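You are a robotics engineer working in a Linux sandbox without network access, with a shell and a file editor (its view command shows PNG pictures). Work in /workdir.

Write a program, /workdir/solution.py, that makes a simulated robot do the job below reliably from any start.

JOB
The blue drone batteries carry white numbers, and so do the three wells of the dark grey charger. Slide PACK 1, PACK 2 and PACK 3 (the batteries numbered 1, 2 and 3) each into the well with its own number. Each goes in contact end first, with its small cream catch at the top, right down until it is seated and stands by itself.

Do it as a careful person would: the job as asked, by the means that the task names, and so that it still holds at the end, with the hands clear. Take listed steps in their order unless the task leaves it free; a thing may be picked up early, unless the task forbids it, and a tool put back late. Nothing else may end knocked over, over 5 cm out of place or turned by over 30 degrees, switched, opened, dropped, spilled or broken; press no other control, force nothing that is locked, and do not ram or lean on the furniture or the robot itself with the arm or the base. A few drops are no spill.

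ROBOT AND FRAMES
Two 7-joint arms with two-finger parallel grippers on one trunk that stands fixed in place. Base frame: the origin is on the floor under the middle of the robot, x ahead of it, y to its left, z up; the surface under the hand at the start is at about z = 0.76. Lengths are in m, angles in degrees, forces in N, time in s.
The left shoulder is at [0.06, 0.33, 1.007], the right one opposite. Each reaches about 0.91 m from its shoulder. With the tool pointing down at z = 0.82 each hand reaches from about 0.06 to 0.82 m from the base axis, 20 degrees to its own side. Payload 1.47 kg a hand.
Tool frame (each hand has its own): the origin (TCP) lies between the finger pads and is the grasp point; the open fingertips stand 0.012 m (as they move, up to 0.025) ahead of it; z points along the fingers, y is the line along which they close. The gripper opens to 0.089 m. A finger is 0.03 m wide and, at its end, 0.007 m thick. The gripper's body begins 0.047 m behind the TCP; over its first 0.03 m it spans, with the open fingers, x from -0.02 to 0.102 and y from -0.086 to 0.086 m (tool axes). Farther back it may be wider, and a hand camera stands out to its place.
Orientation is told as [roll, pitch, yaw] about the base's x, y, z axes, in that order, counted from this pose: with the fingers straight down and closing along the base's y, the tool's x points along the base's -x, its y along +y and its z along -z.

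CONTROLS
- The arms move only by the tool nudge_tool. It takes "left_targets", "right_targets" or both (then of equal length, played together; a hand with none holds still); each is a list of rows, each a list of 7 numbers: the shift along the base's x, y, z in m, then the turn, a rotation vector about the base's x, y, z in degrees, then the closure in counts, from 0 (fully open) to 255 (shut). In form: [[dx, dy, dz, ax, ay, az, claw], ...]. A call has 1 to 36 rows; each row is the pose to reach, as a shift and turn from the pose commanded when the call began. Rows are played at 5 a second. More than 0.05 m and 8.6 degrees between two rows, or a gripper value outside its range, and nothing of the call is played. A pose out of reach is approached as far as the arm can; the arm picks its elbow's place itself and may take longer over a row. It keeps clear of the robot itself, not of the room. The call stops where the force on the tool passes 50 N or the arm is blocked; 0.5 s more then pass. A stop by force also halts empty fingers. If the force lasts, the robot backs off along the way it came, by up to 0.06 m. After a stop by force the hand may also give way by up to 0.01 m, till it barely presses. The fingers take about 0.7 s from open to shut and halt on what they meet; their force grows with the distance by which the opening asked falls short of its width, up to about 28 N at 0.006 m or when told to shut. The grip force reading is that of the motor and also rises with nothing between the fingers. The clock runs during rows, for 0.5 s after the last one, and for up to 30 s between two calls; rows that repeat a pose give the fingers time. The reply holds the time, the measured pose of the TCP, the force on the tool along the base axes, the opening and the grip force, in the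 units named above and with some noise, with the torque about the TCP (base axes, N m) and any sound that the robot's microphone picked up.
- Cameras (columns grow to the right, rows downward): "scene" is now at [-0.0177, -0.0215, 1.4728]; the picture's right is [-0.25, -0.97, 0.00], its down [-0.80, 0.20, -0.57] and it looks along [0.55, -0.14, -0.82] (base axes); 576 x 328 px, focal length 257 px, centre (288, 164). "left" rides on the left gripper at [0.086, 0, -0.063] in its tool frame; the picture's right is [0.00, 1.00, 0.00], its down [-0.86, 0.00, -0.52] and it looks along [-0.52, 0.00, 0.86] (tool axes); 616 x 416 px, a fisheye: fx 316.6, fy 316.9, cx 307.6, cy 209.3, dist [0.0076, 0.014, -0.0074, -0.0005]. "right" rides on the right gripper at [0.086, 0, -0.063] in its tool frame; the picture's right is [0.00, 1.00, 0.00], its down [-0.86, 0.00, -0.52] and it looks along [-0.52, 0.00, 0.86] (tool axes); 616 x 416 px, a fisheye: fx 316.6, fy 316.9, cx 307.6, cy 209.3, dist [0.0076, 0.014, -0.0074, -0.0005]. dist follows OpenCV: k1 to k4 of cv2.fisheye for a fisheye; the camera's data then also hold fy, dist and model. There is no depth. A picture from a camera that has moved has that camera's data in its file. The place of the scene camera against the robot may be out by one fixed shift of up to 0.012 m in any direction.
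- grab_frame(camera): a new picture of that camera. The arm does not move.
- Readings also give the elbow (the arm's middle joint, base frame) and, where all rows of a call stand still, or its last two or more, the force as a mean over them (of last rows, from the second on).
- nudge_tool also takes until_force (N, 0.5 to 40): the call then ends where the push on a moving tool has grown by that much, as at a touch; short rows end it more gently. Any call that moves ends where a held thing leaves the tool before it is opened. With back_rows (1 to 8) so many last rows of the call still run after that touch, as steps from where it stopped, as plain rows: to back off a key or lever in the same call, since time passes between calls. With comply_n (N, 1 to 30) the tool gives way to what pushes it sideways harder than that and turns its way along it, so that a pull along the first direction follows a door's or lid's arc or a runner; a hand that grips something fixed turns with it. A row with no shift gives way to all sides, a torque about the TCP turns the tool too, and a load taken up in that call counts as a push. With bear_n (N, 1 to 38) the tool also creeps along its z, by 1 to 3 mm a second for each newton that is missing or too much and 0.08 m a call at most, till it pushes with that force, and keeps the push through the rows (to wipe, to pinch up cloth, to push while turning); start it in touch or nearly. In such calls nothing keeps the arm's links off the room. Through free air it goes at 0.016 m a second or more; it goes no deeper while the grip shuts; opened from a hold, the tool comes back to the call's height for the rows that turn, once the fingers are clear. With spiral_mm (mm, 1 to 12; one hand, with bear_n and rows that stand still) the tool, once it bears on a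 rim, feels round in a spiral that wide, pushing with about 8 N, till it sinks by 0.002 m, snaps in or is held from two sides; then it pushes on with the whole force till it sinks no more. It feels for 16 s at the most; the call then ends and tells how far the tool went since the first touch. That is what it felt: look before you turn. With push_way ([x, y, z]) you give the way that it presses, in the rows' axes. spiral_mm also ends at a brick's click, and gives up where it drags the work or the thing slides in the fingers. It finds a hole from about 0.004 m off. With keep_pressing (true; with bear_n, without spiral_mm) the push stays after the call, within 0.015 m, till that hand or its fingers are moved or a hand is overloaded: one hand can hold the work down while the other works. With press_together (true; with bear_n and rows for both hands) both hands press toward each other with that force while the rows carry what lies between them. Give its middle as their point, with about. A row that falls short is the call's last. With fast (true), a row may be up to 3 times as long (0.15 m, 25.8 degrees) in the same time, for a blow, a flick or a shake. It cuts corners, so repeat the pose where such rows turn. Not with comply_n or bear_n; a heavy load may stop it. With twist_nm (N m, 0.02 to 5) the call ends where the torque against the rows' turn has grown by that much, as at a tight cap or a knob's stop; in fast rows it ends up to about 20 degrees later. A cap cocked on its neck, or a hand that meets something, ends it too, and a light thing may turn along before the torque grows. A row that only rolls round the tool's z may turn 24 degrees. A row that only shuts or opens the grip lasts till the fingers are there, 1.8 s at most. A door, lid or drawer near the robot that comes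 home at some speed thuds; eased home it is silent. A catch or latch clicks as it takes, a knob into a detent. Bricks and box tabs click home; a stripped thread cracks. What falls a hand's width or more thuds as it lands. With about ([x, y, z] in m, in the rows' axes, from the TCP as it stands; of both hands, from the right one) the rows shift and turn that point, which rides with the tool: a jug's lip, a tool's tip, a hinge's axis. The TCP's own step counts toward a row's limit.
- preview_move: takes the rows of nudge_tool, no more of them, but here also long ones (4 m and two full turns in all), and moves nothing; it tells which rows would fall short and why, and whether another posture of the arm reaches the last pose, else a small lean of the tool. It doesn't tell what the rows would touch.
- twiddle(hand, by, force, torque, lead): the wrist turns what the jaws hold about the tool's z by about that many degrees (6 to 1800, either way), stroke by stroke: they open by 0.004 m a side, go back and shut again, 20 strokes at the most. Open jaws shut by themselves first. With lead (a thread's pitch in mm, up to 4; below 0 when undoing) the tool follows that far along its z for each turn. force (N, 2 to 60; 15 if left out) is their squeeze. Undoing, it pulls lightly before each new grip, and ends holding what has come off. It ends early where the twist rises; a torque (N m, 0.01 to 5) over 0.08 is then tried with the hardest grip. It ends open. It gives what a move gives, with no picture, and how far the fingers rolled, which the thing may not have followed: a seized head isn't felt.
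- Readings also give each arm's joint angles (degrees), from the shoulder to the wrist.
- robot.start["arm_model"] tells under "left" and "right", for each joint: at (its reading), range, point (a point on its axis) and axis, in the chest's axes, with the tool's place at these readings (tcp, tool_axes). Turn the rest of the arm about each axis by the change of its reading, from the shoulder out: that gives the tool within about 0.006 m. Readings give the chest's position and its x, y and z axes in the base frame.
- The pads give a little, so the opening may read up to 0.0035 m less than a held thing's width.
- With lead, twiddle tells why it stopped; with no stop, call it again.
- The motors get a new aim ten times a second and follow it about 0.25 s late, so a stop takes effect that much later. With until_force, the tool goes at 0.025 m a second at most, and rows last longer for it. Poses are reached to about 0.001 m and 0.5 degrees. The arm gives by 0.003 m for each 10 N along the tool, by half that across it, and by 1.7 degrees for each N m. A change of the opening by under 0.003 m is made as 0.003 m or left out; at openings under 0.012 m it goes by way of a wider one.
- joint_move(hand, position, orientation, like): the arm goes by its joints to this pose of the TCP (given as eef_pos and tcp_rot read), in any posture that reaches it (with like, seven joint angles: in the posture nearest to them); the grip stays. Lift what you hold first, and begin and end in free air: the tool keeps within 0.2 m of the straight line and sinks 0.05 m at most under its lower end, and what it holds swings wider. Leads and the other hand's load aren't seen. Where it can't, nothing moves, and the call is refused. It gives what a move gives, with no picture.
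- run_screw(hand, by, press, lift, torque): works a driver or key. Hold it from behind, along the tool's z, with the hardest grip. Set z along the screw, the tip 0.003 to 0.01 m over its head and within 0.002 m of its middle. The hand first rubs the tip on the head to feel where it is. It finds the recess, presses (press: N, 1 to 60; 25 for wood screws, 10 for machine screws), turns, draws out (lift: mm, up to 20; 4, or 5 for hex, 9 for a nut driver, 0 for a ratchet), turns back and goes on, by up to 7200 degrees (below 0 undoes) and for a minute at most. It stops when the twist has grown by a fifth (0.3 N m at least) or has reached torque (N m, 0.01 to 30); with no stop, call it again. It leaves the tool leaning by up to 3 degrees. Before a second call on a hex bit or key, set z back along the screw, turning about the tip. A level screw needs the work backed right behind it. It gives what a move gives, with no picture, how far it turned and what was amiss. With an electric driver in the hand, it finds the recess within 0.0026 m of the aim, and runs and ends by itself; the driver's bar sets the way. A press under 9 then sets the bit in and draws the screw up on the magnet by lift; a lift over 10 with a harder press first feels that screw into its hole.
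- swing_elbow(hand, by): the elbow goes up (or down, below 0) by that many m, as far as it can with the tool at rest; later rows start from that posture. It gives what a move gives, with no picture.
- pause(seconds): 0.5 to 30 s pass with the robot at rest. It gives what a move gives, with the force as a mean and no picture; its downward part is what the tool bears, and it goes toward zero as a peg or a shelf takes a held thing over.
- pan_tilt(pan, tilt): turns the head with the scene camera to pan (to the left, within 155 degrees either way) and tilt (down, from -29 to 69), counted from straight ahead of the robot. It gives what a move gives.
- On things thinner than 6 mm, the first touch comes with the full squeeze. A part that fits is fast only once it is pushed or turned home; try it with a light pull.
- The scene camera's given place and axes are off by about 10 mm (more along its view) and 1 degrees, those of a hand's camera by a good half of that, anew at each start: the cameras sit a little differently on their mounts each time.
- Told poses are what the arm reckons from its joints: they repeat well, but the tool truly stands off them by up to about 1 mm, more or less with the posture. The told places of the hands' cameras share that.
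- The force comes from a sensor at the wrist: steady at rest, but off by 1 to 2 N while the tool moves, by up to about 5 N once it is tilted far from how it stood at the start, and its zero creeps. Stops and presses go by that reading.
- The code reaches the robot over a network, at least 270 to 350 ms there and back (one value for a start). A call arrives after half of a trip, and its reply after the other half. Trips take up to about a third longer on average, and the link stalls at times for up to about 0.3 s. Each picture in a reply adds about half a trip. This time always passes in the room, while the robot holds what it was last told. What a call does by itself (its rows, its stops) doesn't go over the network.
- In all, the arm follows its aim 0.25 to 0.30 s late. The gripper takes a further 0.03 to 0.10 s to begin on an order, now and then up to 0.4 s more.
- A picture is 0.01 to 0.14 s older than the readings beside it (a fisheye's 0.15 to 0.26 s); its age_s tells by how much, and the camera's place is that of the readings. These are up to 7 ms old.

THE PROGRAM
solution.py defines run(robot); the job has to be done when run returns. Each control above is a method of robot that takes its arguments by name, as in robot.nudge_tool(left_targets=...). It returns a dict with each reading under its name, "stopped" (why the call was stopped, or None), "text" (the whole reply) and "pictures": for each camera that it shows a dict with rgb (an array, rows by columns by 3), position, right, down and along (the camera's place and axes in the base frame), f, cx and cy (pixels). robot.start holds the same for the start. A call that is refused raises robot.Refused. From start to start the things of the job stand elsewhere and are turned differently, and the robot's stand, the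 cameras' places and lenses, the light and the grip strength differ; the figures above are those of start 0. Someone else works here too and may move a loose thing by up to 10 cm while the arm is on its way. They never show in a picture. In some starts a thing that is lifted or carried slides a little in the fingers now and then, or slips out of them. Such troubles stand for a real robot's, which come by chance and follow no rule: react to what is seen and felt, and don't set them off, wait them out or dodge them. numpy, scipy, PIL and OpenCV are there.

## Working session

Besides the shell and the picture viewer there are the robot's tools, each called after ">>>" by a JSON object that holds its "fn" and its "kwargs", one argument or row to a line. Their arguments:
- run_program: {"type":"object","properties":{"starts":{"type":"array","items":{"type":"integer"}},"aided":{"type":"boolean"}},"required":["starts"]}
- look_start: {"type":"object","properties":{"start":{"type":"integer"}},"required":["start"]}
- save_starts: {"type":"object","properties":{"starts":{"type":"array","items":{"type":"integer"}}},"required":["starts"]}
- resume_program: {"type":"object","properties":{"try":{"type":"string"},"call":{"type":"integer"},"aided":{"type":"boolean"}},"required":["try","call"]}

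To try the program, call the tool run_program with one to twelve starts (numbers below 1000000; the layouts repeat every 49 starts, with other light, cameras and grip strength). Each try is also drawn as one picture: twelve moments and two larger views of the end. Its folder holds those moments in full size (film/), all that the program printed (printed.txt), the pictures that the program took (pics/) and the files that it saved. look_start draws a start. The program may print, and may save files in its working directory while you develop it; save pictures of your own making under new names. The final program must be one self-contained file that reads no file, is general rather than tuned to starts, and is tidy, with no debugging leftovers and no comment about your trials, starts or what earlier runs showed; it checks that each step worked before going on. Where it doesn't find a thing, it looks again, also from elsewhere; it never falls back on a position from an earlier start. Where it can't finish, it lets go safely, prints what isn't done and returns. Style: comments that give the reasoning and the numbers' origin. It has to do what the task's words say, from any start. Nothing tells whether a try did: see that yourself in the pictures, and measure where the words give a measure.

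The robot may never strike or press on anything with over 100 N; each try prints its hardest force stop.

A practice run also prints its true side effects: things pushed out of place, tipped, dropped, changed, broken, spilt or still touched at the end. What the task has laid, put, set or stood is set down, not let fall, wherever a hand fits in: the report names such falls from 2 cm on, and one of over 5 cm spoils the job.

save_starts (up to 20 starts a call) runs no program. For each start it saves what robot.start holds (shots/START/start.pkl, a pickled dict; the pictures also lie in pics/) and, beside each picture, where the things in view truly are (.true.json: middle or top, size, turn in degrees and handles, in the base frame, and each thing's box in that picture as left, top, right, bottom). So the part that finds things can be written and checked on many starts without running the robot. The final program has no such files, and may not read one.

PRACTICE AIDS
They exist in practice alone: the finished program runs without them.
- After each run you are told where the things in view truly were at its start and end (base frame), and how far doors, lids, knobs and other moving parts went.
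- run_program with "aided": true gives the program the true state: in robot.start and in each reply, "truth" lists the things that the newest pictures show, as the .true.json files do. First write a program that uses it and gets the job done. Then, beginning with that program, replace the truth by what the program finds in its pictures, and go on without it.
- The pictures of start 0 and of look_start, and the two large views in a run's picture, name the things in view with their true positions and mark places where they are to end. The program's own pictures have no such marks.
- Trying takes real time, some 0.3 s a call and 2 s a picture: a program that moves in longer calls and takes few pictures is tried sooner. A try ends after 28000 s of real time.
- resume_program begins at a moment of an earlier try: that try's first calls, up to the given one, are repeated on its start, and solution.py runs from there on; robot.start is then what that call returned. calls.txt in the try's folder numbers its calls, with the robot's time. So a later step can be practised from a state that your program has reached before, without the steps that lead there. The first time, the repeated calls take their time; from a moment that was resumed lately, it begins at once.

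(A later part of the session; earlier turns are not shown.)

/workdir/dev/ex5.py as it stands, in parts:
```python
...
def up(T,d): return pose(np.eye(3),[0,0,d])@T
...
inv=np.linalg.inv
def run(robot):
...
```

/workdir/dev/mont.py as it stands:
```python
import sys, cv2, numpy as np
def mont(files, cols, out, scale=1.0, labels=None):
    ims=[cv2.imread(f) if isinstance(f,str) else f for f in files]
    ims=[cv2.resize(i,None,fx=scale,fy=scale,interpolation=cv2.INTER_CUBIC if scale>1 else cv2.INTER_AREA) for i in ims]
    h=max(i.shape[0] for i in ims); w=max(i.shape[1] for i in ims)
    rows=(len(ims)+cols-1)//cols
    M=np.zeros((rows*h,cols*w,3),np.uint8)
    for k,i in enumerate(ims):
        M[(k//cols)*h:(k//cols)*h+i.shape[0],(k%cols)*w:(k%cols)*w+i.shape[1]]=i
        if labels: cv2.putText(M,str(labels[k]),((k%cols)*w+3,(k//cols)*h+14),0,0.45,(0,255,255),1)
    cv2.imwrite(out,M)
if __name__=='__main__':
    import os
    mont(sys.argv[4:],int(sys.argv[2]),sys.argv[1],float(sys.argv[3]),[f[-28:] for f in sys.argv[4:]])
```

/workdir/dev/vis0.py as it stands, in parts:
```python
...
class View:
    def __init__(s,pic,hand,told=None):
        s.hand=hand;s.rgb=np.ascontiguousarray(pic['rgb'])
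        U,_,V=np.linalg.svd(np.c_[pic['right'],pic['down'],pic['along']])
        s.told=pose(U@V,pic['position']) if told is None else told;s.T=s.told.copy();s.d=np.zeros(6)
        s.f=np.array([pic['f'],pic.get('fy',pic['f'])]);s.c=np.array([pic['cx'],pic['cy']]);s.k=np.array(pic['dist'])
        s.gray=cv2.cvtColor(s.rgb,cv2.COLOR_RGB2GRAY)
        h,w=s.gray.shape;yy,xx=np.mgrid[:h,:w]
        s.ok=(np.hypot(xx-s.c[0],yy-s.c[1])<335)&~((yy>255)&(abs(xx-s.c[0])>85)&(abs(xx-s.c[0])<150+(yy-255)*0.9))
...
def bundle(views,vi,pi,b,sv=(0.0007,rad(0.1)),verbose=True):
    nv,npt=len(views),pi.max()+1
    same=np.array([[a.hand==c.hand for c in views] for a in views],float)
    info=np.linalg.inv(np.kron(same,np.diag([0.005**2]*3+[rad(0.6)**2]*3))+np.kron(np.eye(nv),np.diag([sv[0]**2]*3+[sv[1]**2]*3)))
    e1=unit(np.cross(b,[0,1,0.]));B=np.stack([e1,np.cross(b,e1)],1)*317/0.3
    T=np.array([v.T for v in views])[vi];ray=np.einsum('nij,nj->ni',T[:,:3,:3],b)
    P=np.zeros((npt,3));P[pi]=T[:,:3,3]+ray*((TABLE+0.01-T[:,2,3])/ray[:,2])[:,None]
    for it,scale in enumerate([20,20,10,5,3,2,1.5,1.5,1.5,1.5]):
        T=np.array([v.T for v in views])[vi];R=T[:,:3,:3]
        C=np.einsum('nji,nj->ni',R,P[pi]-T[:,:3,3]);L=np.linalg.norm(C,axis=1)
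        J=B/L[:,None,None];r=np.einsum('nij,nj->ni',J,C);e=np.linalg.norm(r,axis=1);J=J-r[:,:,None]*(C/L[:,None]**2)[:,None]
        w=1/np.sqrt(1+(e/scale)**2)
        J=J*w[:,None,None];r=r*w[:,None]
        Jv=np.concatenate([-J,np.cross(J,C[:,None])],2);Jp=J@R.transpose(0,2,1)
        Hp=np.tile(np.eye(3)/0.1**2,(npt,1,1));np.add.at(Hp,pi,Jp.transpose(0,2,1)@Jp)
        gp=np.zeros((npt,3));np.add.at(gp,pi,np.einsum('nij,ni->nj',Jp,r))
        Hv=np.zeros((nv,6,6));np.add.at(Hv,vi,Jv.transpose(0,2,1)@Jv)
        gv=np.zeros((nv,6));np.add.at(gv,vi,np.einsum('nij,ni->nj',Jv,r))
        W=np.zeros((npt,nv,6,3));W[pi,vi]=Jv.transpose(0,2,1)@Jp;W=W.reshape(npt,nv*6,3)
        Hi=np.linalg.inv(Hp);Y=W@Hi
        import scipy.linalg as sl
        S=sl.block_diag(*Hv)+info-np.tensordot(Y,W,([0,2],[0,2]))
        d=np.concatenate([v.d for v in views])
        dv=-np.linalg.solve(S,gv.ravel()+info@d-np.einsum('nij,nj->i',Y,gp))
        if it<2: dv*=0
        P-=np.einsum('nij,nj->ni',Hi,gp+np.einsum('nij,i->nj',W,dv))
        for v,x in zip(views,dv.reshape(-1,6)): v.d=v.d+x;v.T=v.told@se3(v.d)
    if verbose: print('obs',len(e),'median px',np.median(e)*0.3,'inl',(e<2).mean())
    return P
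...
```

View /workdir/v/a.png

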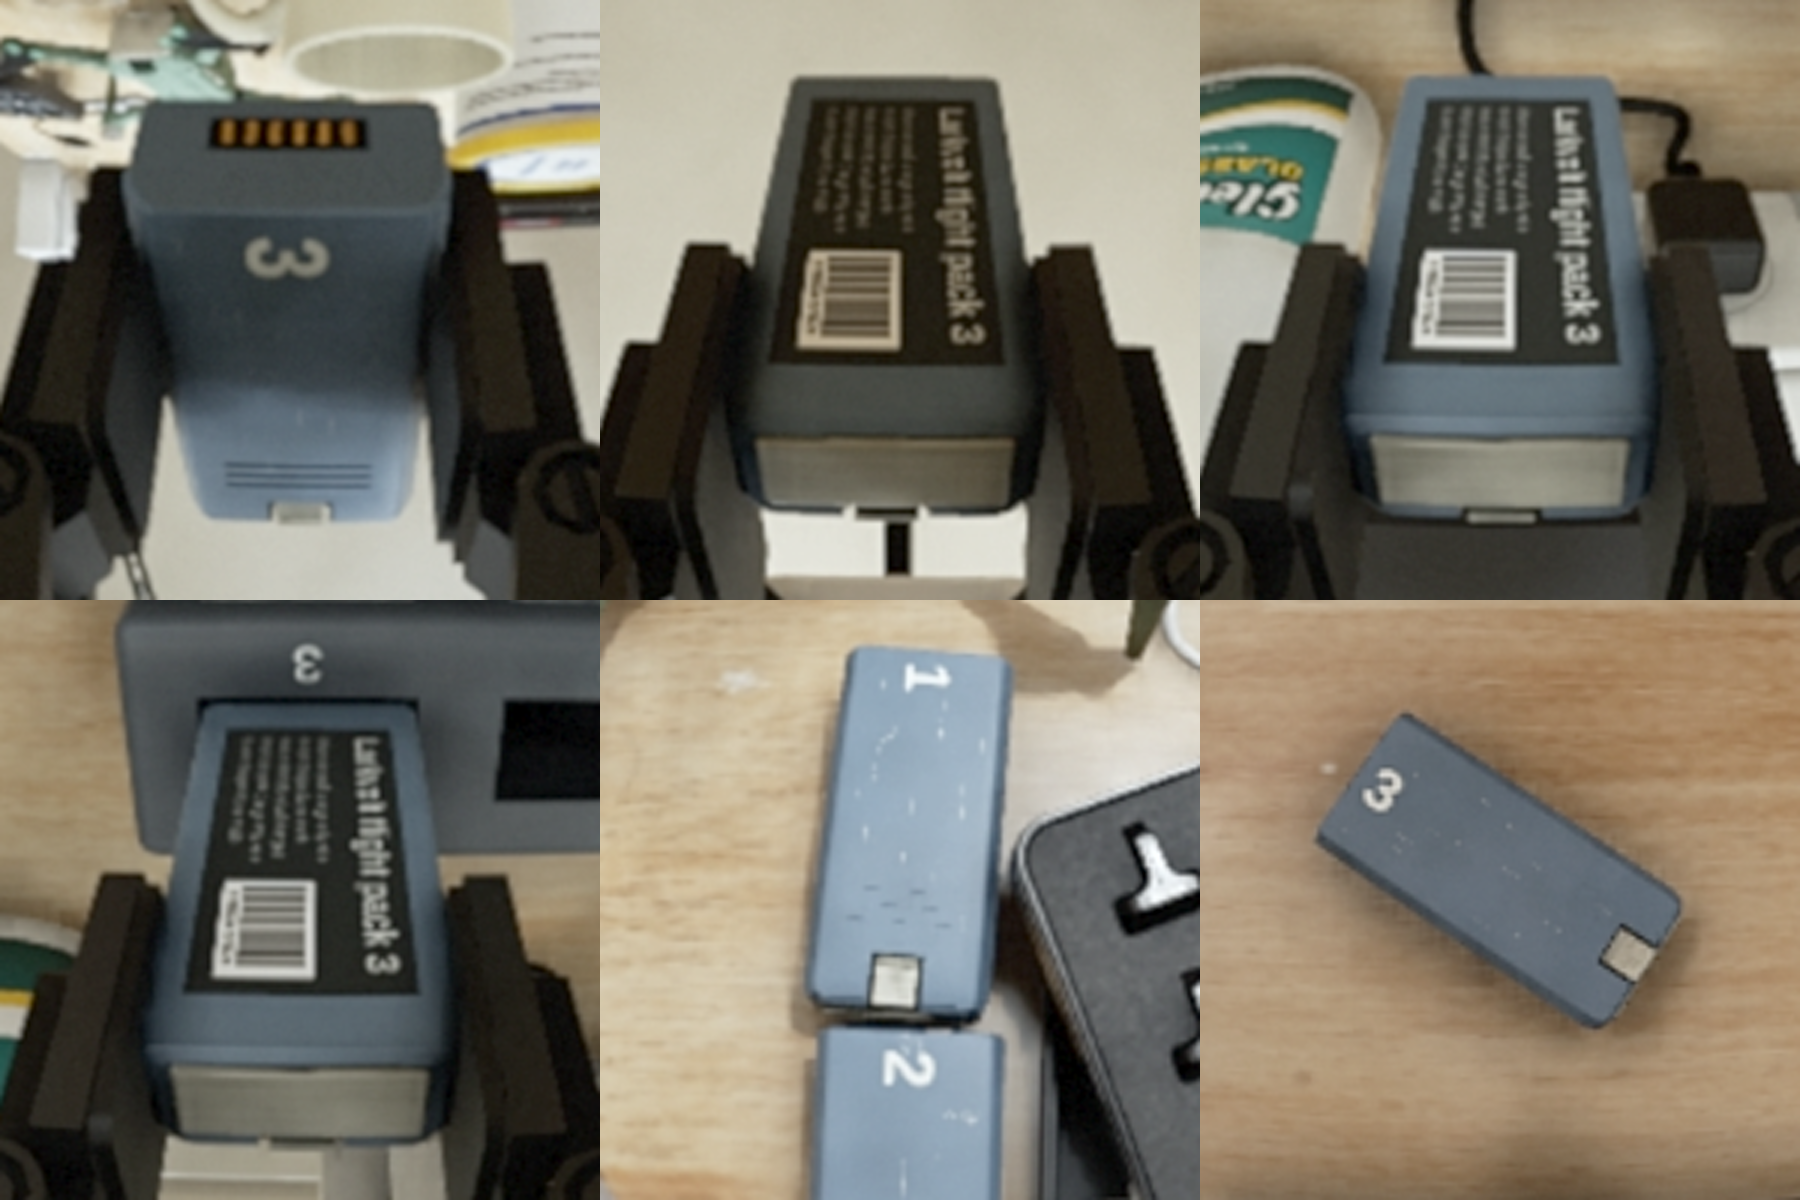

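```bash
cd /workdir && cat > parts/p1_base.py <<'E'
"""Stand the drone batteries 1, 2 and 3 in the charger wells that carry the same numbers.

A battery lies flat but has to go in upright, held by the sides of its catch end. One hand
cannot get that grip off the table, so one hand picks it up by the contact half and passes it
to the other, which inserts it. Where the table is too crowded or the reach too short for
that, the battery is first laid down at a better place.

Before anything is touched the hand cameras photograph the table in stereo pairs. These
calibrate the cameras, show the batteries and the charger, and carve out the free space in
which all moves are planned. Each thing is measured again just before a hand goes for it.

Lengths are in m, forces in N, angles in radians unless named as degrees. A pose is a 4 x 4
matrix, in the base frame unless said otherwise.
"""
import itertools

import cv2
import numpy as np
from numpy.linalg import inv, norm
from scipy import ndimage
from scipy.linalg import block_diag
from scipy.sparse.csgraph import dijkstra
from scipy.spatial import cKDTree
from scipy.spatial.distance import cdist
from scipy.spatial.transform import Rotation

rad, deg = np.radians, np.degrees
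X, Y, Z = np.eye(3)
TABLE = 0.76  # height of the table top, from the description of the robot's stand


class Setback(Exception):
    """A step did not work out; the job goes on from what the hands then hold."""


# ---------------------------------------------------------------- geometry

def unit(v):
    return v / (norm(v, axis=-1, keepdims=True) + 1e-12)


def turn(axis, angle):
    """Rotation about axis 0, 1 or 2; one matrix for each angle of an array."""
    i, j = (axis + 1) % 3, (axis + 2) % 3
    R = np.zeros(np.shape(angle) + (3, 3))
    R[..., axis, axis] = 1
    R[..., i, i] = R[..., j, j] = np.cos(angle)
    R[..., j, i] = np.sin(angle)
    R[..., i, j] = -R[..., j, i]
    return R


def pose(p=(0, 0, 0), R=np.eye(3)):
    T = np.zeros(np.broadcast_shapes(np.shape(p)[:-1], np.shape(R)[:-2]) + (4, 4))
    T[..., :3, :3], T[..., :3, 3], T[..., 3, 3] = R, p, 1
    return T


def step(d):
    """The pose for a shift d[:3] and a rotation vector d[3:]."""
    d = np.asarray(d, float)
    return pose(d[..., :3], Rotation.from_rotvec(d[..., 3:]).as_matrix())


def axes(z, x):
    """The rotation whose third axis is z and whose first is as near to x as can be."""
    y = unit(np.cross(z, x))
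    return np.column_stack([np.cross(y, unit(z)), y, unit(z)])


def place(T, points):
    """Points of a body at pose T (or at each of a stack of poses)."""
    return points @ np.swapaxes(T[..., :3, :3], -1, -2) + T[..., None, :3, 3]


def offset(A, B):
    """Shift and rotation vector that lead from pose A to pose B."""
    return B[:3, 3] - A[:3, 3], Rotation.from_matrix(B[:3, :3] @ A[:3, :3].T).as_rotvec()


def between(A, B, share):
    shift, spin = offset(A, B)
    return pose(A[:3, 3] + share * shift, Rotation.from_rotvec(share * spin).as_matrix() @ A[:3, :3])


def distance(A, B):
    return norm(A[:3, 3] - B[:3, 3])


def raised(T, by):
    return pose(by * Z) @ T


def backed(T, by):
    """A tool pose drawn back along the fingers."""
    return T @ pose(-by * Z)


def grid(*values):
    return np.stack(np.meshgrid(*values, indexing="ij"), -1).reshape(-1, len(values))

E
cat > parts/p2_view.py <<'E'

# ---------------------------------------------------------------- pictures

# The hand camera in the tool frame, as the data sheet gives it; the true mount is measured.
MOUNT = pose([0.086, 0, -0.063], axes(np.array([-0.5195, 0, 0.8545]), Y))


def fingertip(opening):
    """How far the fingertips stand ahead of the TCP. They swing on links of 0.055 m, which
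    gives the data sheet's 0.012 m when open and 0.025 m at the most."""
    return np.sqrt(0.055 ** 2 - (opening / 2 - 0.009) ** 2) - 0.0299


class View:
    """A hand camera's picture; T is the best estimate of the camera's pose."""

    def __init__(self, picture, hand, opening, error):
        self.hand, self.opening = hand, opening
        self.rgb = np.ascontiguousarray(picture["rgb"])
        self.grey = cv2.cvtColor(self.rgb, cv2.COLOR_RGB2GRAY).astype(np.float32)
        self.focal = np.array([picture["f"], picture["fy"]])
        self.centre = np.array([picture["cx"], picture["cy"]])
        self.dist = picture["dist"]
        self.told = pose(picture["position"], axes(np.array(picture["along"]), picture["right"]))
        self.correct(error)

    def correct(self, error):
        self.error = error
        self.T = self.told @ step(error)

    def mask_fingers(self, mount):
        """Set self.free, the pixels that the lens rim and the hand's own fingers leave."""
        self.tool = self.T @ inv(mount)
        self.free = cv2.circle(np.zeros(self.grey.shape, np.uint8),
                               tuple(int(c) for c in self.centre), 335, 1, -1)
        half, tip = self.opening / 2, fingertip(self.opening)
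        plate = grid([-0.017, 0.017], [half - 0.001, half + 0.008], [tip + 0.001, tip - 0.045])
        thick = grid([-0.017, 0.017], [half, half + 0.016], [tip - 0.016, tip - 0.045])
        links = np.r_[grid([-0.02, 0.02], [half + 0.001, half + 0.022], [tip - 0.04]),
                      grid([-0.02, 0.02], [half + 0.003, half + 0.055], [tip - 0.075])]
        for part, side in itertools.product((plate, thick, links), (1, -1)):
            corners = self.project(place(self.tool, part * [1, side, 1]))
            cv2.fillConvexPoly(self.free, cv2.convexHull(corners.astype(np.int32)), 0)

    def bend(self, angle):
        return angle * np.polyval([*self.dist[::-1], 1], angle * angle)

    def pixels(self, C):
        """Pixels of points in the camera's frame (OpenCV's fisheye model)."""
        r = np.hypot(C[..., 0], C[..., 1]) + 1e-12
        angle = np.minimum(np.arctan2(r, C[..., 2]), 1.4)
        return C[..., :2] * (self.bend(angle) / r)[..., None] * self.focal + self.centre

    def project(self, points):
        return self.pixels((points - self.T[:3, 3]) @ self.T[:3, :3])

    def bearing(self, points):
        return unit((points - self.T[:3, 3]) @ self.T[:3, :3])

    def sample(self, image, points):
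        """The image's values at a 2-D array of points, and which of them are in sight."""
        uv = self.project(points)
        return read(image, uv), read(self.free, uv, cv2.INTER_NEAREST) > 0


def read(image, uv, interpolation=cv2.INTER_LINEAR):
    return cv2.remap(image, uv.astype(np.float32), None, interpolation)


def plane(T, xs, ys):
    """A raster of points (rows along y, columns along x) in the x-y plane of pose T."""
    return place(T, grid(xs, ys, [0.0])).reshape(len(xs), len(ys), 3).swapaxes(0, 1)


def stretch(a, b, normal, count=12):
    """Points along an edge from a to b, each with the edge's normal: rows of 6 numbers."""
    return np.c_[np.linspace(a, b, count + 2)[1:-1], np.tile(normal, (count, 1))]


def rectangle(x0, x1, y0, y1, z, sign):
    """A rectangle's edges. Normals point to the darker side: sign is 1 if that is outside."""
    return np.r_[stretch((x0, y0, z), (x1, y0, z), -sign * Y), stretch((x0, y1, z), (x1, y1, z), sign * Y),
                 stretch((x0, y0, z), (x0, y1, z), -sign * X), stretch((x1, y0, z), (x1, y1, z), sign * X)]


def fit_edges(sights, edges, start, spread, reach):
    """Move a body from pose start until its edges lie on those in the pictures.

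    sights: (view, image, usable pixels). edges(T, view): the body's edge points and normals in
    its own frame, the image being brighter behind the normal. spread: the expected error of
    start (3 shifts, 3 turns, in the body's frame). reach: how far to search, in pixels.
    Blur lets bright areas grow a little; a seventh unknown takes that up.
    Returns the pose and the share of the edge points that found their edge."""
    x, prior = np.zeros(7), np.diag(1 / np.r_[spread, 0.3].clip(1e-7) ** 2)
    for width in np.geomspace(reach, 1.5, 7):
        T = start @ step(x[:6])
        along = np.arange(-np.ceil(2 * width) - 1, np.ceil(2 * width) + 1.1, 0.5)
        rows, misses, strengths = [], [], []
        for view, image, usable in sights:
            model = edges(T, view)
            uv = view.project(place(T, model[:, :3]))
            across = unit(view.project(place(T, model[:, :3] + 1e-4 * model[:, 3:6])) - uv)
            if model.shape[1] > 6:  # the edge's direction is known: search square to its image
                tangent = unit(view.project(place(T, model[:, :3] + 1e-4 * model[:, 6:])) - uv)
                across = unit(across - tangent * (across * tangent).sum(1, keepdims=True))
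            ray = uv[:, None] + across[:, None] * along[:, None]
            profile = read(image, ray, cv2.INTER_CUBIC)
            fall = -ndimage.gaussian_filter1d(profile, 1.2, axis=1, order=1)
            best = (fall * np.exp(-0.5 * (along / width) ** 2))[:, 1:-1].argmax(1) + 1
            a, b, c = (fall[np.arange(len(uv)), best + k] for k in (-1, 0, 1))
            peak = along[best] + np.clip(0.25 * (c - a) / np.maximum(2 * b - a - c, 1e-6), -0.5, 0.5)
            seen = (read(usable, ray, cv2.INTER_NEAREST)[:, abs(along) < 2.1] > 0).all(1)
            moved = view.project(place(start @ step(x[:6] + 1e-5 * np.eye(6)), model[:, :3]))
            rows.append(np.c_[(((moved - uv) * across).sum(-1) / 1e-5).T, np.ones(len(uv))][seen])
            misses.append(peak[seen] - x[6])
            strengths.append(b[seen])
        J, miss, strength = np.concatenate(rows), np.concatenate(misses), np.concatenate(strengths)
        if len(miss) < 12:
            return start, 0.0
        clear = np.clip(strength / max(np.median(strength), 1e-3), 0, 1) ** 2
        change = np.zeros(7)
        for _ in range(4):
            # Neighbouring points share their errors, so each counts as good to 0.7 px only.
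            weight = clear / (1 + ((miss - J @ change) / (0.4 * width)) ** 2) ** 2 / 0.7 ** 2
            change = np.linalg.solve(J.T @ (weight[:, None] * J) + prior, J.T @ (weight * miss) - prior @ x)
        x += change
    return start @ step(x[:6]), np.mean((abs(miss - J @ change) < 0.8) & (clear > 0.1))

E
cat > /tmp/t1.py <<'E'
import sys,pickle;sys.path.insert(0,'/workdir/dev')
from vis0 import *
from mont import *
L=pickle.load(open('runs/006_start0/log.pkl','rb'))
print([(i,l['cam'],l['tag'],l['st'][l['cam']+'_width']) for i,l in enumerate(L)][14:])
M=pickle.load(open('runs/010_start16/log.pkl','rb'))
o=[]
for K in (L,M):
  for h in('left','right'):
    s=np.array([l['pic']['rgb'] for l in K if l['cam']==h and l['tag']=='survey'])
    for im in (np.median(s,0),):
        o.append((255*(im[230:,40:580,::-1]/255)**0.6).astype(np.uint8))
mont(o,2,'v/a.png',1.8)
E
python3 /tmp/t1.py
```

```text
[(14, 'right', 'survey', 0.0888), (15, 'right', 'survey', 0.0888), (16, 'right', 'side', 0.0888), (17, 'right', 'front', 0.0888), (18, 'right', 'front0', 0.0888), (19, 'left', 'own0', 0.0888), (20, 'right', 'front60', 0.0888), (21, 'left', 'own60', 0.068), (22, 'right', 'front110', 0.0888), (23, 'left', 'own110', 0.0508), (24, 'right', 'front150', 0.0888), (25, 'left', 'own150', 0.037), (26, 'right', 'front200', 0.0888), (27, 'left', 'own200', 0.0188), (28, 'right', 'front255', 0.0888), (29, 'left', 'own255', 0.0), (30, 'right', 'side150', 0.0888)]
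```

View /workdir/v/a.png

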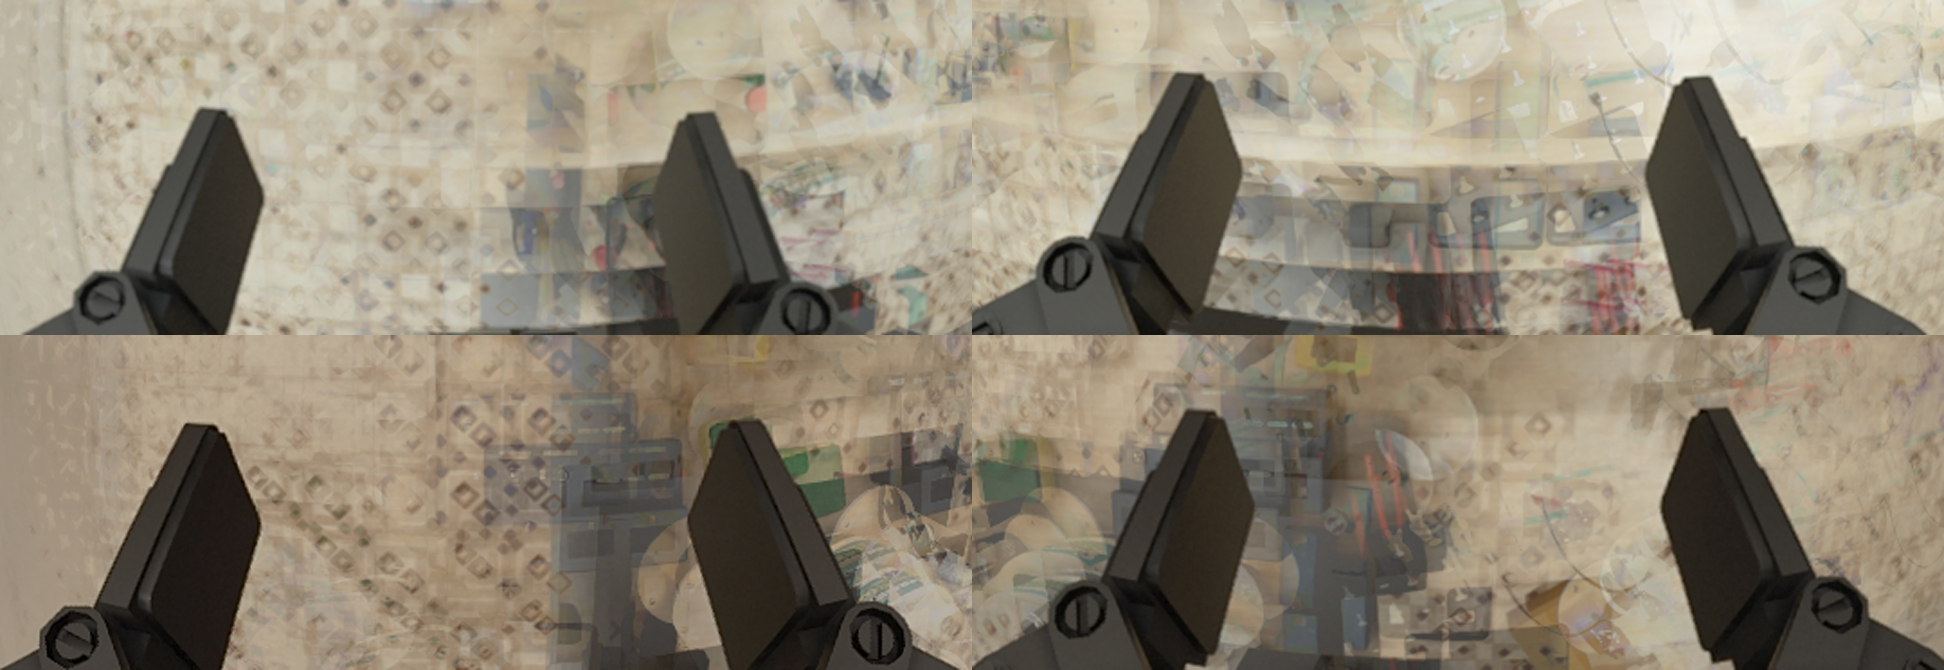

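```bash
cd /workdir && python3 - <<'E'
s=open('parts/p2_view.py').read()
s=s.replace('''    """Points along an edge from a to b, each with the edge's normal: rows of 6 numbers."""
    return np.c_[np.linspace(a, b, count + 2)[1:-1], np.tile(normal, (count, 1))]
''','''    """Points along an edge from a to b, as rows of point, normal and direction."""
    return np.c_[np.linspace(a, b, count + 2)[1:-1], np.tile(np.r_[normal, unit(np.subtract(b, a))], (count, 1))]
''')
s=s.replace('''            across = unit(view.project(place(T, model[:, :3] + 1e-4 * model[:, 3:6])) - uv)
            if model.shape[1] > 6:  # the edge's direction is known: search square to its image
                tangent = unit(view.project(place(T, model[:, :3] + 1e-4 * model[:, 6:])) - uv)
                across = unit(across - tangent * (across * tangent).sum(1, keepdims=True))
''','''            across, tangent = (unit(view.project(place(T, model[:, :3] + 1e-4 * way)) - uv)
                               for way in (model[:, 3:6], model[:, 6:]))
            across = unit(across - tangent * (across * tangent).sum(1, keepdims=True))
''')
open('parts/p2_view.py','w').write(s)
E
cat > parts/p3_calib.py <<'E'

# ---------------------------------------------------------------- calibration

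def track(views, pairs):
    """Follow corners from each view into its partners, on rasters of the table's plane, where
    they look alike from anywhere. Returns view, point and bearing of each observation."""
    found, count = [], 0
    for i, partners in pairs.items():
        # 330 raster cells to one camera height keep about the picture's own resolution.
        cell, origin = (views[i].T[2, 3] - TABLE) / 330, pose([*views[i].T[:2, 3], TABLE])
        raster = plane(origin, *[(np.arange(560) - 280) * cell] * 2)

        def flattened(view):
            image, seen = view.sample(view.grey, raster)
            image = np.log(image + 12)
            image = cv2.GaussianBlur(image, (0, 0), 0.7) - cv2.GaussianBlur(image, (0, 0), 5)
            image /= np.sqrt(cv2.GaussianBlur(image * image, (0, 0), 7) + 0.02 ** 2)
            return (np.clip(128 + 50 * image, 0, 255).astype(np.uint8),
                    cv2.erode(seen.astype(np.uint8), np.ones((15, 15), np.uint8)))

        def note(k, at, good):
            points = place(origin, np.c_[(at[good] - 280) * cell, np.zeros(good.sum())])
            found.append((np.full(good.sum(), k), count + np.flatnonzero(good), views[k].bearing(points)))

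        first, mask = flattened(views[i])
        corners = cv2.goodFeaturesToTrack(first, 300, 0.03, 12, mask=mask, blockSize=7)
        if corners is None:
            continue
        corners, used = corners[:, 0], np.zeros(len(corners), bool)
        for j in partners:
            second, mask = flattened(views[j])
            there, ok, cost = cv2.calcOpticalFlowPyrLK(first, second, corners, None, winSize=(15, 15), maxLevel=2)
            back = cv2.calcOpticalFlowPyrLK(second, first, there, None, winSize=(15, 15), maxLevel=2)[0]
            good = (ok[:, 0] > 0) & (cost[:, 0] < 16) & (norm(back - corners, axis=1) < 0.3)
            good &= read(mask, there[None], cv2.INTER_NEAREST)[0] > 0
            note(j, there, good)
            used |= good
        note(i, corners, used)
        count += len(corners)
    view, point, bearing = (np.concatenate(column) for column in zip(*found))
    return view, np.unique(point, return_inverse=True)[1], bearing


def adjust(views, tracks, shared):
    """Bundle adjustment of the cameras' pose errors. Those of one hand have a common part of
    the size shared (m, rad); each view adds its own of 0.7 mm and 0.1 degrees, the arm's."""
    view, point, bearing = tracks
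    same = np.array([[a.hand == b.hand for b in views] for a in views], float)
    prior = inv(np.kron(same, np.diag(np.repeat(shared, 3) ** 2))
                + np.kron(np.eye(len(views)), np.diag(np.repeat([0.0007, rad(0.1)], 3) ** 2)))
    expected = np.concatenate([v.error for v in views])
    sideways = unit(np.cross(bearing, Y))
    across = np.stack([sideways, np.cross(bearing, sideways)], 1) * views[0].focal[0] / 0.3  # good to 0.3 px

    def total(index, count, terms):
        result = np.zeros((count,) + terms.shape[1:])
        np.add.at(result, index, terms)
        return result

    T = np.array([v.T for v in views])[view]
    ray = np.einsum("nij,nj->ni", T[:, :3, :3], bearing)
    points = np.zeros((point.max() + 1, 3))
    points[point] = T[:, :3, 3] + ray * ((TABLE - T[:, 2, 3]) / ray[:, 2])[:, None]
    for round_, tolerance in enumerate([20, 20, 10, 5, 3, 2, 1.5, 1.5, 1.5]):
        T = np.array([v.T for v in views])[view]
        local = np.einsum("nji,nj->ni", T[:, :3, :3], points[point] - T[:, :3, 3])
        length = norm(local, axis=1, keepdims=True)
        miss = np.einsum("nij,nj->ni", across, local / length)
        weight = 1 / np.sqrt(1 + (norm(miss, axis=1, keepdims=True) / tolerance) ** 2)
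        J = (across - miss[:, :, None] * (local / length)[:, None]) * (weight / length)[:, None]
        miss *= weight
        by_view = np.concatenate([-J, np.cross(J, local[:, None])], 2).swapaxes(1, 2)
        by_point = T[:, :3, :3] @ J.swapaxes(1, 2)
        freedom = inv(total(point, len(points), by_point @ by_point.swapaxes(1, 2)) + np.eye(3) / 0.1 ** 2)
        pull = total(point, len(points), np.einsum("nij,nj->ni", by_point, miss))
        if round_ >= 2:  # the points settle first; then they are eliminated (Schur complement)
            link = np.zeros((len(points), len(views), 6, 3))
            link[point, view] = by_view @ by_point.swapaxes(1, 2)
            link = link.reshape(len(points), -1, 3)
            errors = np.concatenate([v.error for v in views])
            stiffness = block_diag(*total(view, len(views), by_view @ by_view.swapaxes(1, 2))) + prior
            stiffness -= np.tensordot(link @ freedom, link, ([0, 2], [0, 2]))
            slope = total(view, len(views), np.einsum("nij,nj->ni", by_view, miss)).ravel()
            slope += prior @ (errors - expected) - np.einsum("nij,nj->i", link @ freedom, pull)
            change = -np.linalg.solve(stiffness, slope)
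            pull += np.einsum("nij,i->nj", link, change)
            for v, error in zip(views, (errors + change).reshape(-1, 6)):
                v.correct(error)
        points -= np.einsum("nij,nj->ni", freedom, pull)


def finger_edges(opening):
    """The outline that the hand camera sees of both fingers, in the tool frame. A finger's
    pad is 0.030 m wide; the plate behind it is 0.032 m wide and ends 0.007 m farther out."""
    half, tip = opening / 2, fingertip(opening)
    one = np.r_[stretch((0.016, half + 0.002, tip), (0.016, half + 0.007, tip), -Z),
                stretch((0.012, half, tip - 0.0005), (-0.013, half, tip - 0.0005), -Z),
                stretch((-0.015, half, tip - 0.003), (-0.015, half, tip - 0.03), Y),
                stretch((0.016, half + 0.007, tip), (0.016, half + 0.007, tip - 0.014), -Y)]
    return np.r_[one, one * np.tile([1, -1, 1], 3)]


def find_mount(views):
    """The camera's pose in the tool frame. Its turn is what the bundle adjustment found; its
    shift comes from the fingers, the only thing that stays sharp in the mean of all views."""
    view = views[0]
    mount = MOUNT @ step(np.r_[0, 0, 0, np.mean([v.error[3:] for v in views], 0)])
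    image = np.mean([v.grey for v in views], 0)
    edges, tool = finger_edges(view.opening), view.T @ inv(mount)
    # The mount is out by up to 0.01 m, more than an edge search spans: try shifts first.
    shifts = grid(*[np.arange(-0.012, 0.0121, 0.001)] * 3)
    tools = tool @ pose(shifts)
    smooth = cv2.GaussianBlur(np.log(image + 20), (0, 0), 2)
    outer, inner = (read(smooth, view.project(place(tools, edges[::2, :3] + k * edges[::2, 3:6])))
                    for k in (-0.001, 0.001))
    tool = tools[(outer - inner).mean(1).argmax()]
    tool, _ = fit_edges([(view, image, np.ones(image.shape, np.uint8))], lambda T, v: edges,
                        tool, [0.003] * 3 + [0] * 3, 3)
    return inv(tool) @ view.T


def calibrate(views):
    """Correct the survey's views (taken in pairs). Returns each hand's mount and error."""
    near = {i: [j for j, b in enumerate(views) if j != i and distance(a.T, b.T) < 0.45]
            for i, a in enumerate(views) if i % 2 == 0}
    for view in views:
        view.mask_fingers(MOUNT)
        view.free = cv2.erode(view.free, np.ones((31, 31), np.uint8))  # the mount is not yet known
    tracks = track(views, near)
    groups = {hand: [v for v in views if v.hand == hand] for hand in {v.hand for v in views}}
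    adjust(views, tracks, (0.005, rad(0.6)))  # the data sheet's size of the mount's error
    for group in groups.values():
        error = np.r_[(inv(MOUNT) @ find_mount(group))[:3, 3], np.mean([v.error[3:] for v in group], 0)]
        for view in group:
            view.correct(error)
    adjust(views, tracks, (0.0007, rad(0.3)))
    result = {}
    for hand, group in groups.items():
        result[hand] = find_mount(group), np.mean([v.error for v in group], 0)
        for view in group:
            view.mask_fingers(result[hand][0])
    return result

E
cat > dev/lib.py <<'E'
import sys,glob,pickle,time
sys.path.insert(0,'/workdir/dev')
from mont import mont
_src=''.join(open(f).read() for f in sorted(glob.glob('/workdir/parts/p*.py')))
open('/tmp/all.py','w').write(_src)
exec(compile(_src,'/tmp/all.py','exec'))
np.set_printoptions(precision=4,suppress=True,linewidth=160)
def oldviews(run,tag=None,cal=None):
    L=pickle.load(open(f'/workdir/runs/{run}/log.pkl','rb'));V=[]
    for l in L:
        if l['cam']=='scene' or (tag and l['tag']!=tag): V.append(None);continue
        v=View(l['pic'],l['cam'],l['st'][l['cam']+'_width'],cal[l['cam']][1] if cal else np.zeros(6));v.l=l
        if cal: v.mask_fingers(cal[l['cam']][0])
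        V.append(v)
    return [v for v in V if v] if tag else V
def draw(view,T,model,scale=3,box=None,img=None,col=(0,0,255),gamma=0.7):
    if img is None:
        img=(255*(view.rgb[...,::-1]/255)**gamma).astype(np.uint8);img=cv2.resize(img,None,fx=scale,fy=scale,interpolation=cv2.INTER_CUBIC)
    for u in view.project(place(T,model[:,:3])): cv2.circle(img,tuple(int(round(c)) for c in (u+0.5)*scale-0.5),1,col,-1)
    if box is not None:
        c=view.project(place(T,model[:,:3])).mean(0)*scale;x=int(np.clip(c[0]-box[0]/2,0,img.shape[1]-box[0]));y=int(np.clip(c[1]-box[1]/2,0,img.shape[0]-box[1]));return img[y:y+box[1],x:x+box[0]]
    return img
E
cat > /tmp/t2.py <<'E'
exec(open('/workdir/dev/lib.py').read())
out=[];C={}
for run in('006_start0','010_start16'):
    V=oldviews(run,'survey');t=time.time();cal=calibrate(V);print(run,time.time()-t);C[run]=(cal,V)
    for h in cal:
        m,e=cal[h];print(h,'mount mm',(m[:3,3]-MOUNT[:3,3])*1e3,'as err',(inv(MOUNT)@m)[:3,3]*1e3,'BA',e[:3]*1e3,deg(e[3:]))
        v=[x for x in V if x.hand==h][0]
        im=draw(v,v.tool,finger_edges(v.opening));cs,_=cv2.findContours(cv2.resize(v.free,None,fx=3,fy=3),cv2.RETR_LIST,cv2.CHAIN_APPROX_SIMPLE);cv2.drawContours(im,cs,-1,(0,255,0),1);out.append(im[720:,:930])
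    if run[:3]=='006':
        A=oldviews(run,None,cal)
        for i in (19,21,23,25,27):
            v=A[i];T,q=fit_edges([(v,v.grey,np.ones(v.grey.shape,np.uint8))],lambda T,x:finger_edges(v.opening),v.tool,[.003]*3+[0]*3,4);print(v.opening,(inv(v.tool)@T)[:3,3]*1e3,q)
            if i in(23,25):
                im=draw(v,v.tool,finger_edges(v.opening));cs,_=cv2.findContours(cv2.resize(v.free,None,fx=3,fy=3),cv2.RETR_LIST,cv2.CHAIN_APPROX_SIMPLE);cv2.drawContours(im,cs,-1,(0,255,0),1);out.append(im[720:,400:1330])
pickle.dump(C,open('/tmp/C.pkl','wb'))
mont(out,2,'v/a.png')
E
python3 /tmp/t2.py
```

```text
006_start0 3.480168342590332
left mount mm [9.1591 5.2727 2.2709] as err [ 5.2727 -9.0059 -2.8176] BA [ 5.2093 -9.1582 -2.0823] [-0.3154  0.252  -0.0691]
right mount mm [ 0.4201  1.9943 -0.0692] as err [ 1.9943 -0.323  -0.2773] BA [ 1.9281 -0.1483 -1.1124] [ 0.0468 -0.0945 -0.3505]
0.0888 [ 0.811   0.0492 -0.307 ] 0.6770833333333334
0.068 [-0.3064 -0.0003  0.4001] 0.75
0.0508 [0.8081 0.003  1.3142] 0.6354166666666666
0.037 [0.7155 0.0107 2.718 ] 0.6354166666666666
0.0188 [ 0.5815  0.0588 -0.4455] 0.90625
010_start16 2.5118155479431152
left mount mm [-4.1494  2.3294  8.5546] as err [ 2.3294 -0.8985  9.4653] BA [ 2.5772 -0.7596  9.3894] [ 0.0356 -0.1743  0.3838]
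right mount mm [-1.0583 -0.4604  1.8277] as err [-0.4604 -0.0452  2.1115] BA [-0.8018 -0.2028  1.8288] [-0.3041 -0.1921 -0.0902]
```

View /workdir/v/a.png

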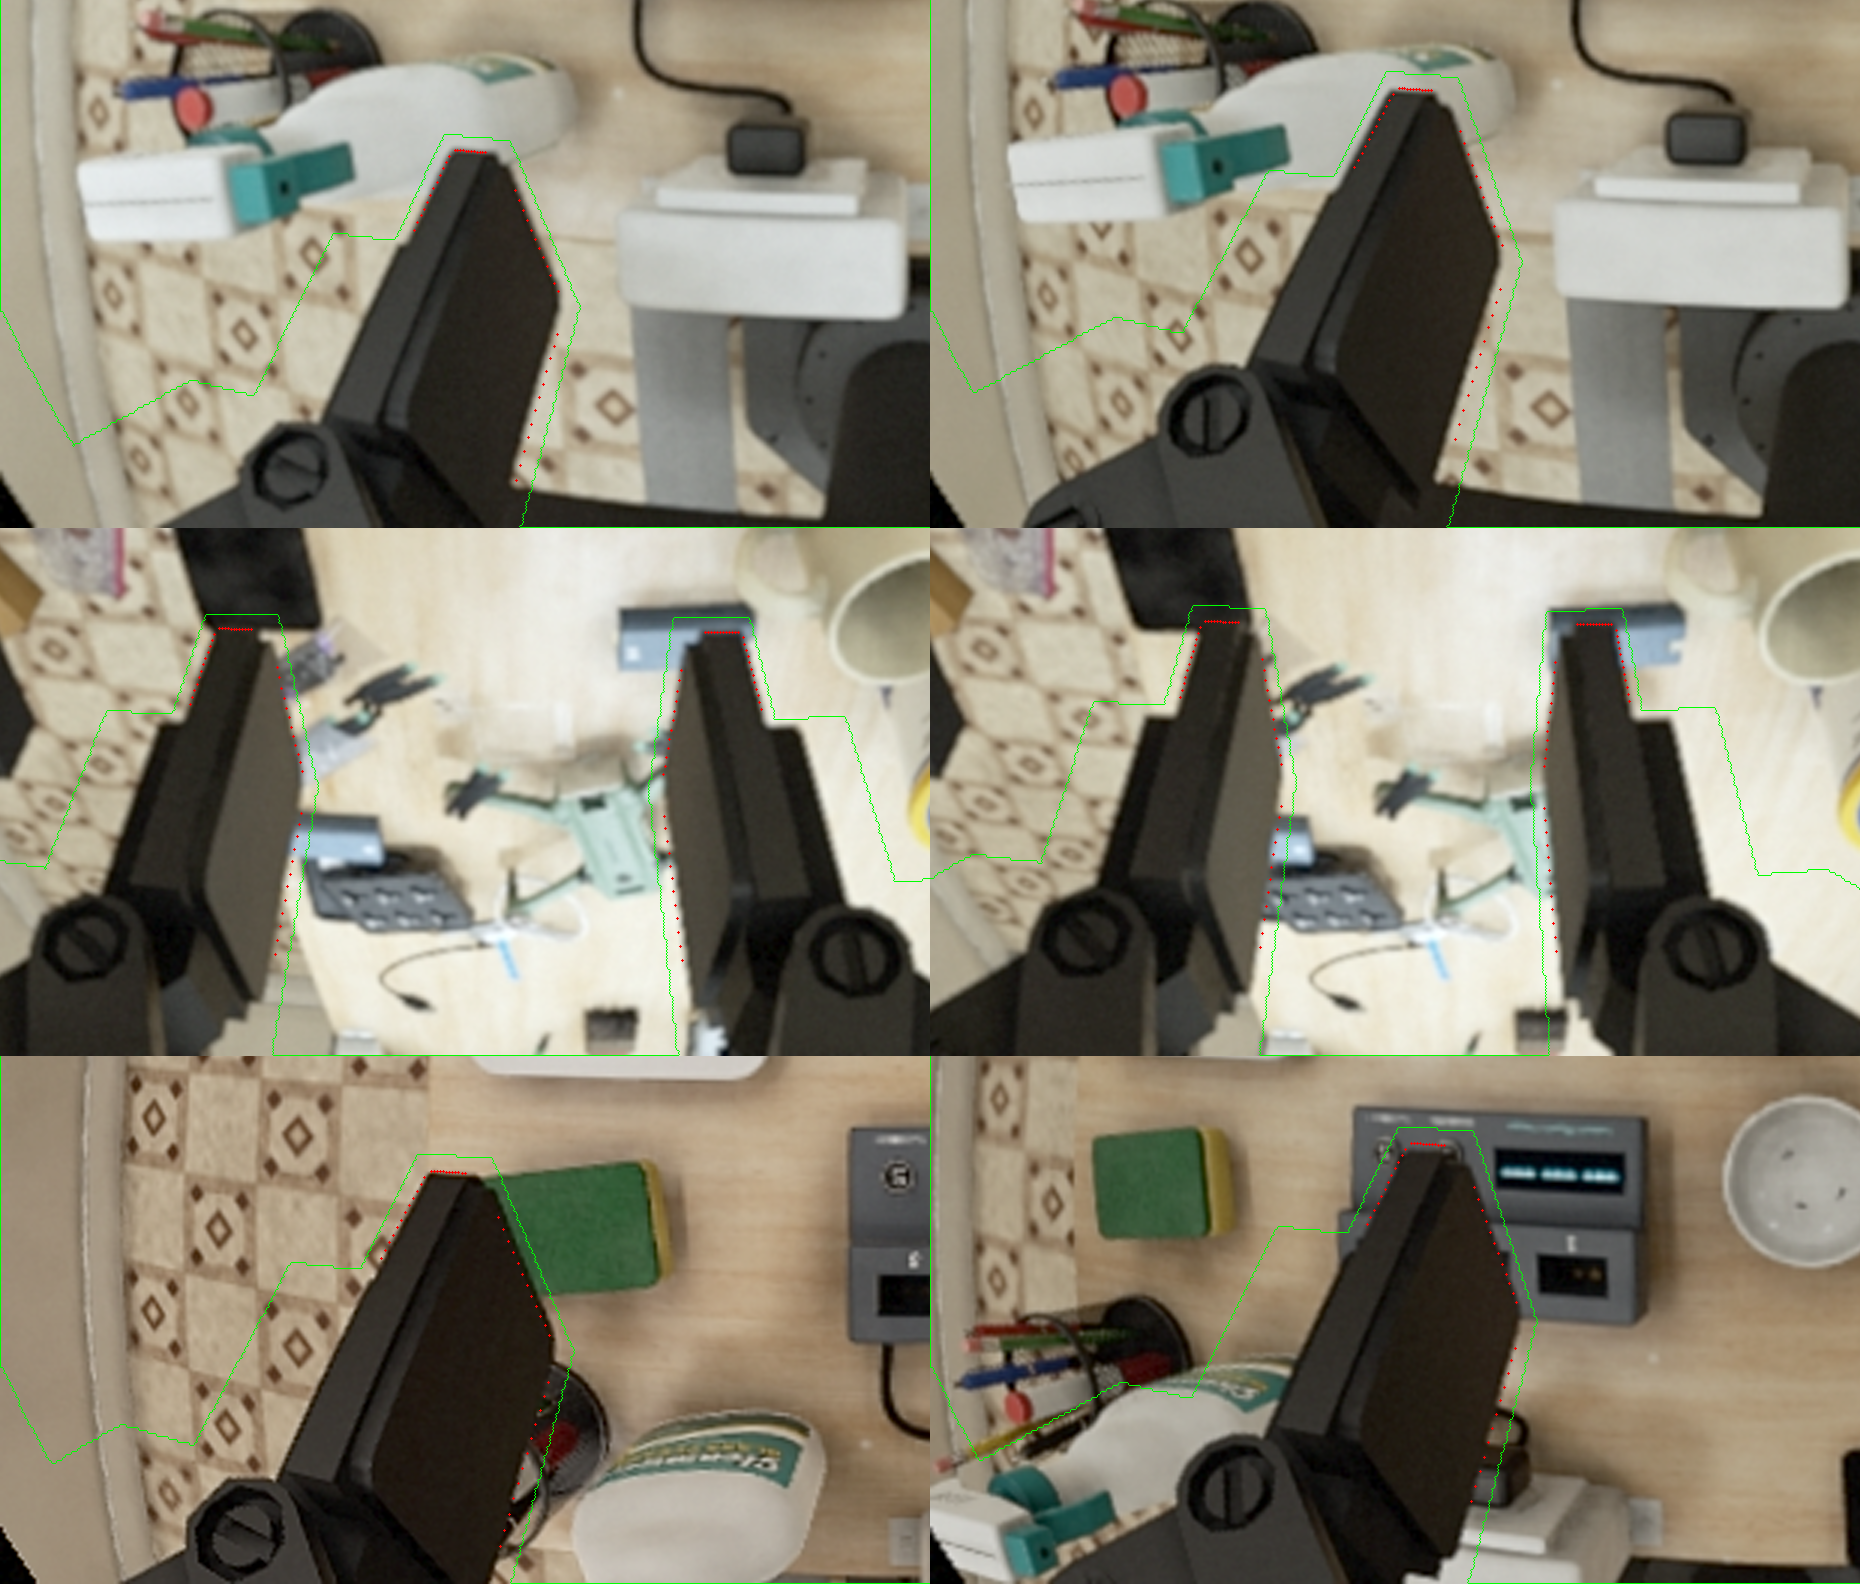

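```bash
cd /workdir && cat > /tmp/t3.py <<'E'
exec(open('/workdir/dev/lib.py').read())
from scipy.optimize import least_squares
C=pickle.load(open('/tmp/C.pkl','rb'))
S=[]
for k,(run,(cal,V)) in enumerate(C.items()):
    for j,h in enumerate(('left','right')):
        g=[v for v in V if v.hand==h];S.append((g[0],np.mean([v.grey for v in g],0),2*k+j))
A=oldviews('006_start0',None,C['006_start0'][0])
S+=[(A[i],A[i].grey,0) for i in (21,23,25,27)]
def model(o,p):
    half,tip=o/2,fingertip(o)
    one=np.r_[stretch((0.016,half+0.003,tip),(0.016,half+0.007,tip),-Z),
      stretch((0.011,half+p[0],tip+p[1]),(-0.012,half+p[0],tip+p[1]),-Z),
      stretch((-0.015+p[2],half+p[3],tip-0.004),(-0.015+p[2],half+p[3],tip-0.03),Y),
      stretch((0.016,half+0.007+p[4],tip),(0.016,half+0.007+p[4],tip-0.014),-Y)]
    return np.r_[one,one*np.tile([1,-1,1],3)]
x=np.zeros(5+12+8)
for it,w in enumerate((4,3,2,1.5,1.5)):
    obs=[]
    for v,im,k in S:
        T=v.tool@pose(x[5+3*k:8+3*k]);m=model(v.opening,x)
        uv=v.project(place(T,m[:,:3]));a,t=(unit(v.project(place(T,m[:,:3]+1e-4*q))-uv) for q in(m[:,3:6],m[:,6:]));a=unit(a-t*(a*t).sum(1,keepdims=True))
        al=np.arange(-8,8.01,.1);pr=read(im,uv[:,None]+a[:,None]*al[:,None],cv2.INTER_CUBIC);f=-ndimage.gaussian_filter1d(pr,6,axis=1,order=1)
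        b=(f*np.exp(-.5*(al/w)**2)).argmax(1);b=np.array([max(0,bb-6)+f[i,max(0,bb-6):bb+7].argmax() for i,bb in enumerate(b)]);obs.append((uv+a*al[b][:,None],a,f[np.arange(len(b)),b]>1.5))
    def res(x):
        r=[]
        for n,((v,im,k),(u,a,ok)) in enumerate(zip(S,obs)):
            T=v.tool@pose(x[5+3*k:8+3*k]);r.append((((v.project(place(T,model(v.opening,x)[:,:3]))-u)*a).sum(1)+x[17+n]*1e3)*ok)
        return np.concatenate(r+[x[17:]*1e3/0.15,x[:5]/0.002])
    r=least_squares(res,x,loss='soft_l1',f_scale=.3,x_scale=1e-3);x=r.x
    print(x[:5]*1e3,x[5:17]*1e3,x[17:]*1e3,np.median(abs(r.fun)))
print(r.fun[:96*8].reshape(8,8,12).mean(2).round(2))
E
python3 /tmp/t3.py
```

```text
[ 0.121   0.9914  0.5666  0.1589 -0.0451] [ 0.3984 -0.0056 -0.1958  0.5282 -0.4849 -0.7283 -0.3027 -0.0695  0.2417 -0.2565 -0.0565 -0.2152] [ 0.0731 -0.0022 -0.2324 -0.0461 -0.0107  0.0807 -0.016   0.2296] 0.16911224435926703
[ 0.1454  1.0483  0.5176  0.1777 -0.0511] [ 0.4031 -0.0082 -0.2069  0.5418 -0.4822 -0.7445 -0.2659 -0.0719  0.2581 -0.2563 -0.0476 -0.1641] [ 0.0581 -0.0072 -0.1878 -0.0503 -0.0055  0.0823 -0.0122  0.2151] 0.17394613455560384
[ 0.1495  1.0209  0.555   0.1856 -0.0258] [ 0.343  -0.0084 -0.1905  0.4995 -0.4835 -0.7111 -0.2978 -0.0726  0.2867 -0.3018 -0.049  -0.1211] [ 0.0277 -0.0144 -0.1948 -0.063  -0.0263  0.0694  0.046   0.1925] 0.15684351869597463
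[ 0.1419  1.0166  0.552   0.182  -0.033 ] [ 0.361  -0.0072 -0.2035  0.5134 -0.4816 -0.7218 -0.2877 -0.076   0.2808 -0.2864 -0.0502 -0.139 ] [ 0.0311 -0.0155 -0.1909 -0.0638 -0.0257  0.0758  0.04    0.2046] 0.15608270763394688
[ 0.1466  1.0257  0.5525  0.1812 -0.0342] [ 0.3632 -0.0078 -0.2101  0.5108 -0.4806 -0.7179 -0.2899 -0.0745  0.2753 -0.2856 -0.0499 -0.1414] [ 0.0313 -0.0145 -0.2014 -0.0614 -0.0293  0.0718  0.0422  0.2071] 0.15472496247488055
[[ 0.09 -0.05 -0.05  0.12  0.14 -0.26 -0.25  0.05]
 [ 0.22  0.12 -0.09 -0.01 -0.24 -0.07  0.1   0.05]
 [ 0.52  0.72 -0.08  0.24 -0.58 -0.41  0.26 -0.13]
 [ 0.41  0.53 -0.24  0.08 -1.17 -0.38  0.35  0.02]
 [ 0.1   0.11  0.15 -0.29  0.17  0.16  0.13 -0.35]
 [-0.22  0.16 -0.17  0.12  0.   -0.14  0.09  0.08]
 [ 0.    0.15  0.05 -0.1   0.    0.02  0.05 -0.2 ]
 [-0.04 -0.18  0.05  0.1  -0.14  0.07 -0.03  0.13]]
```

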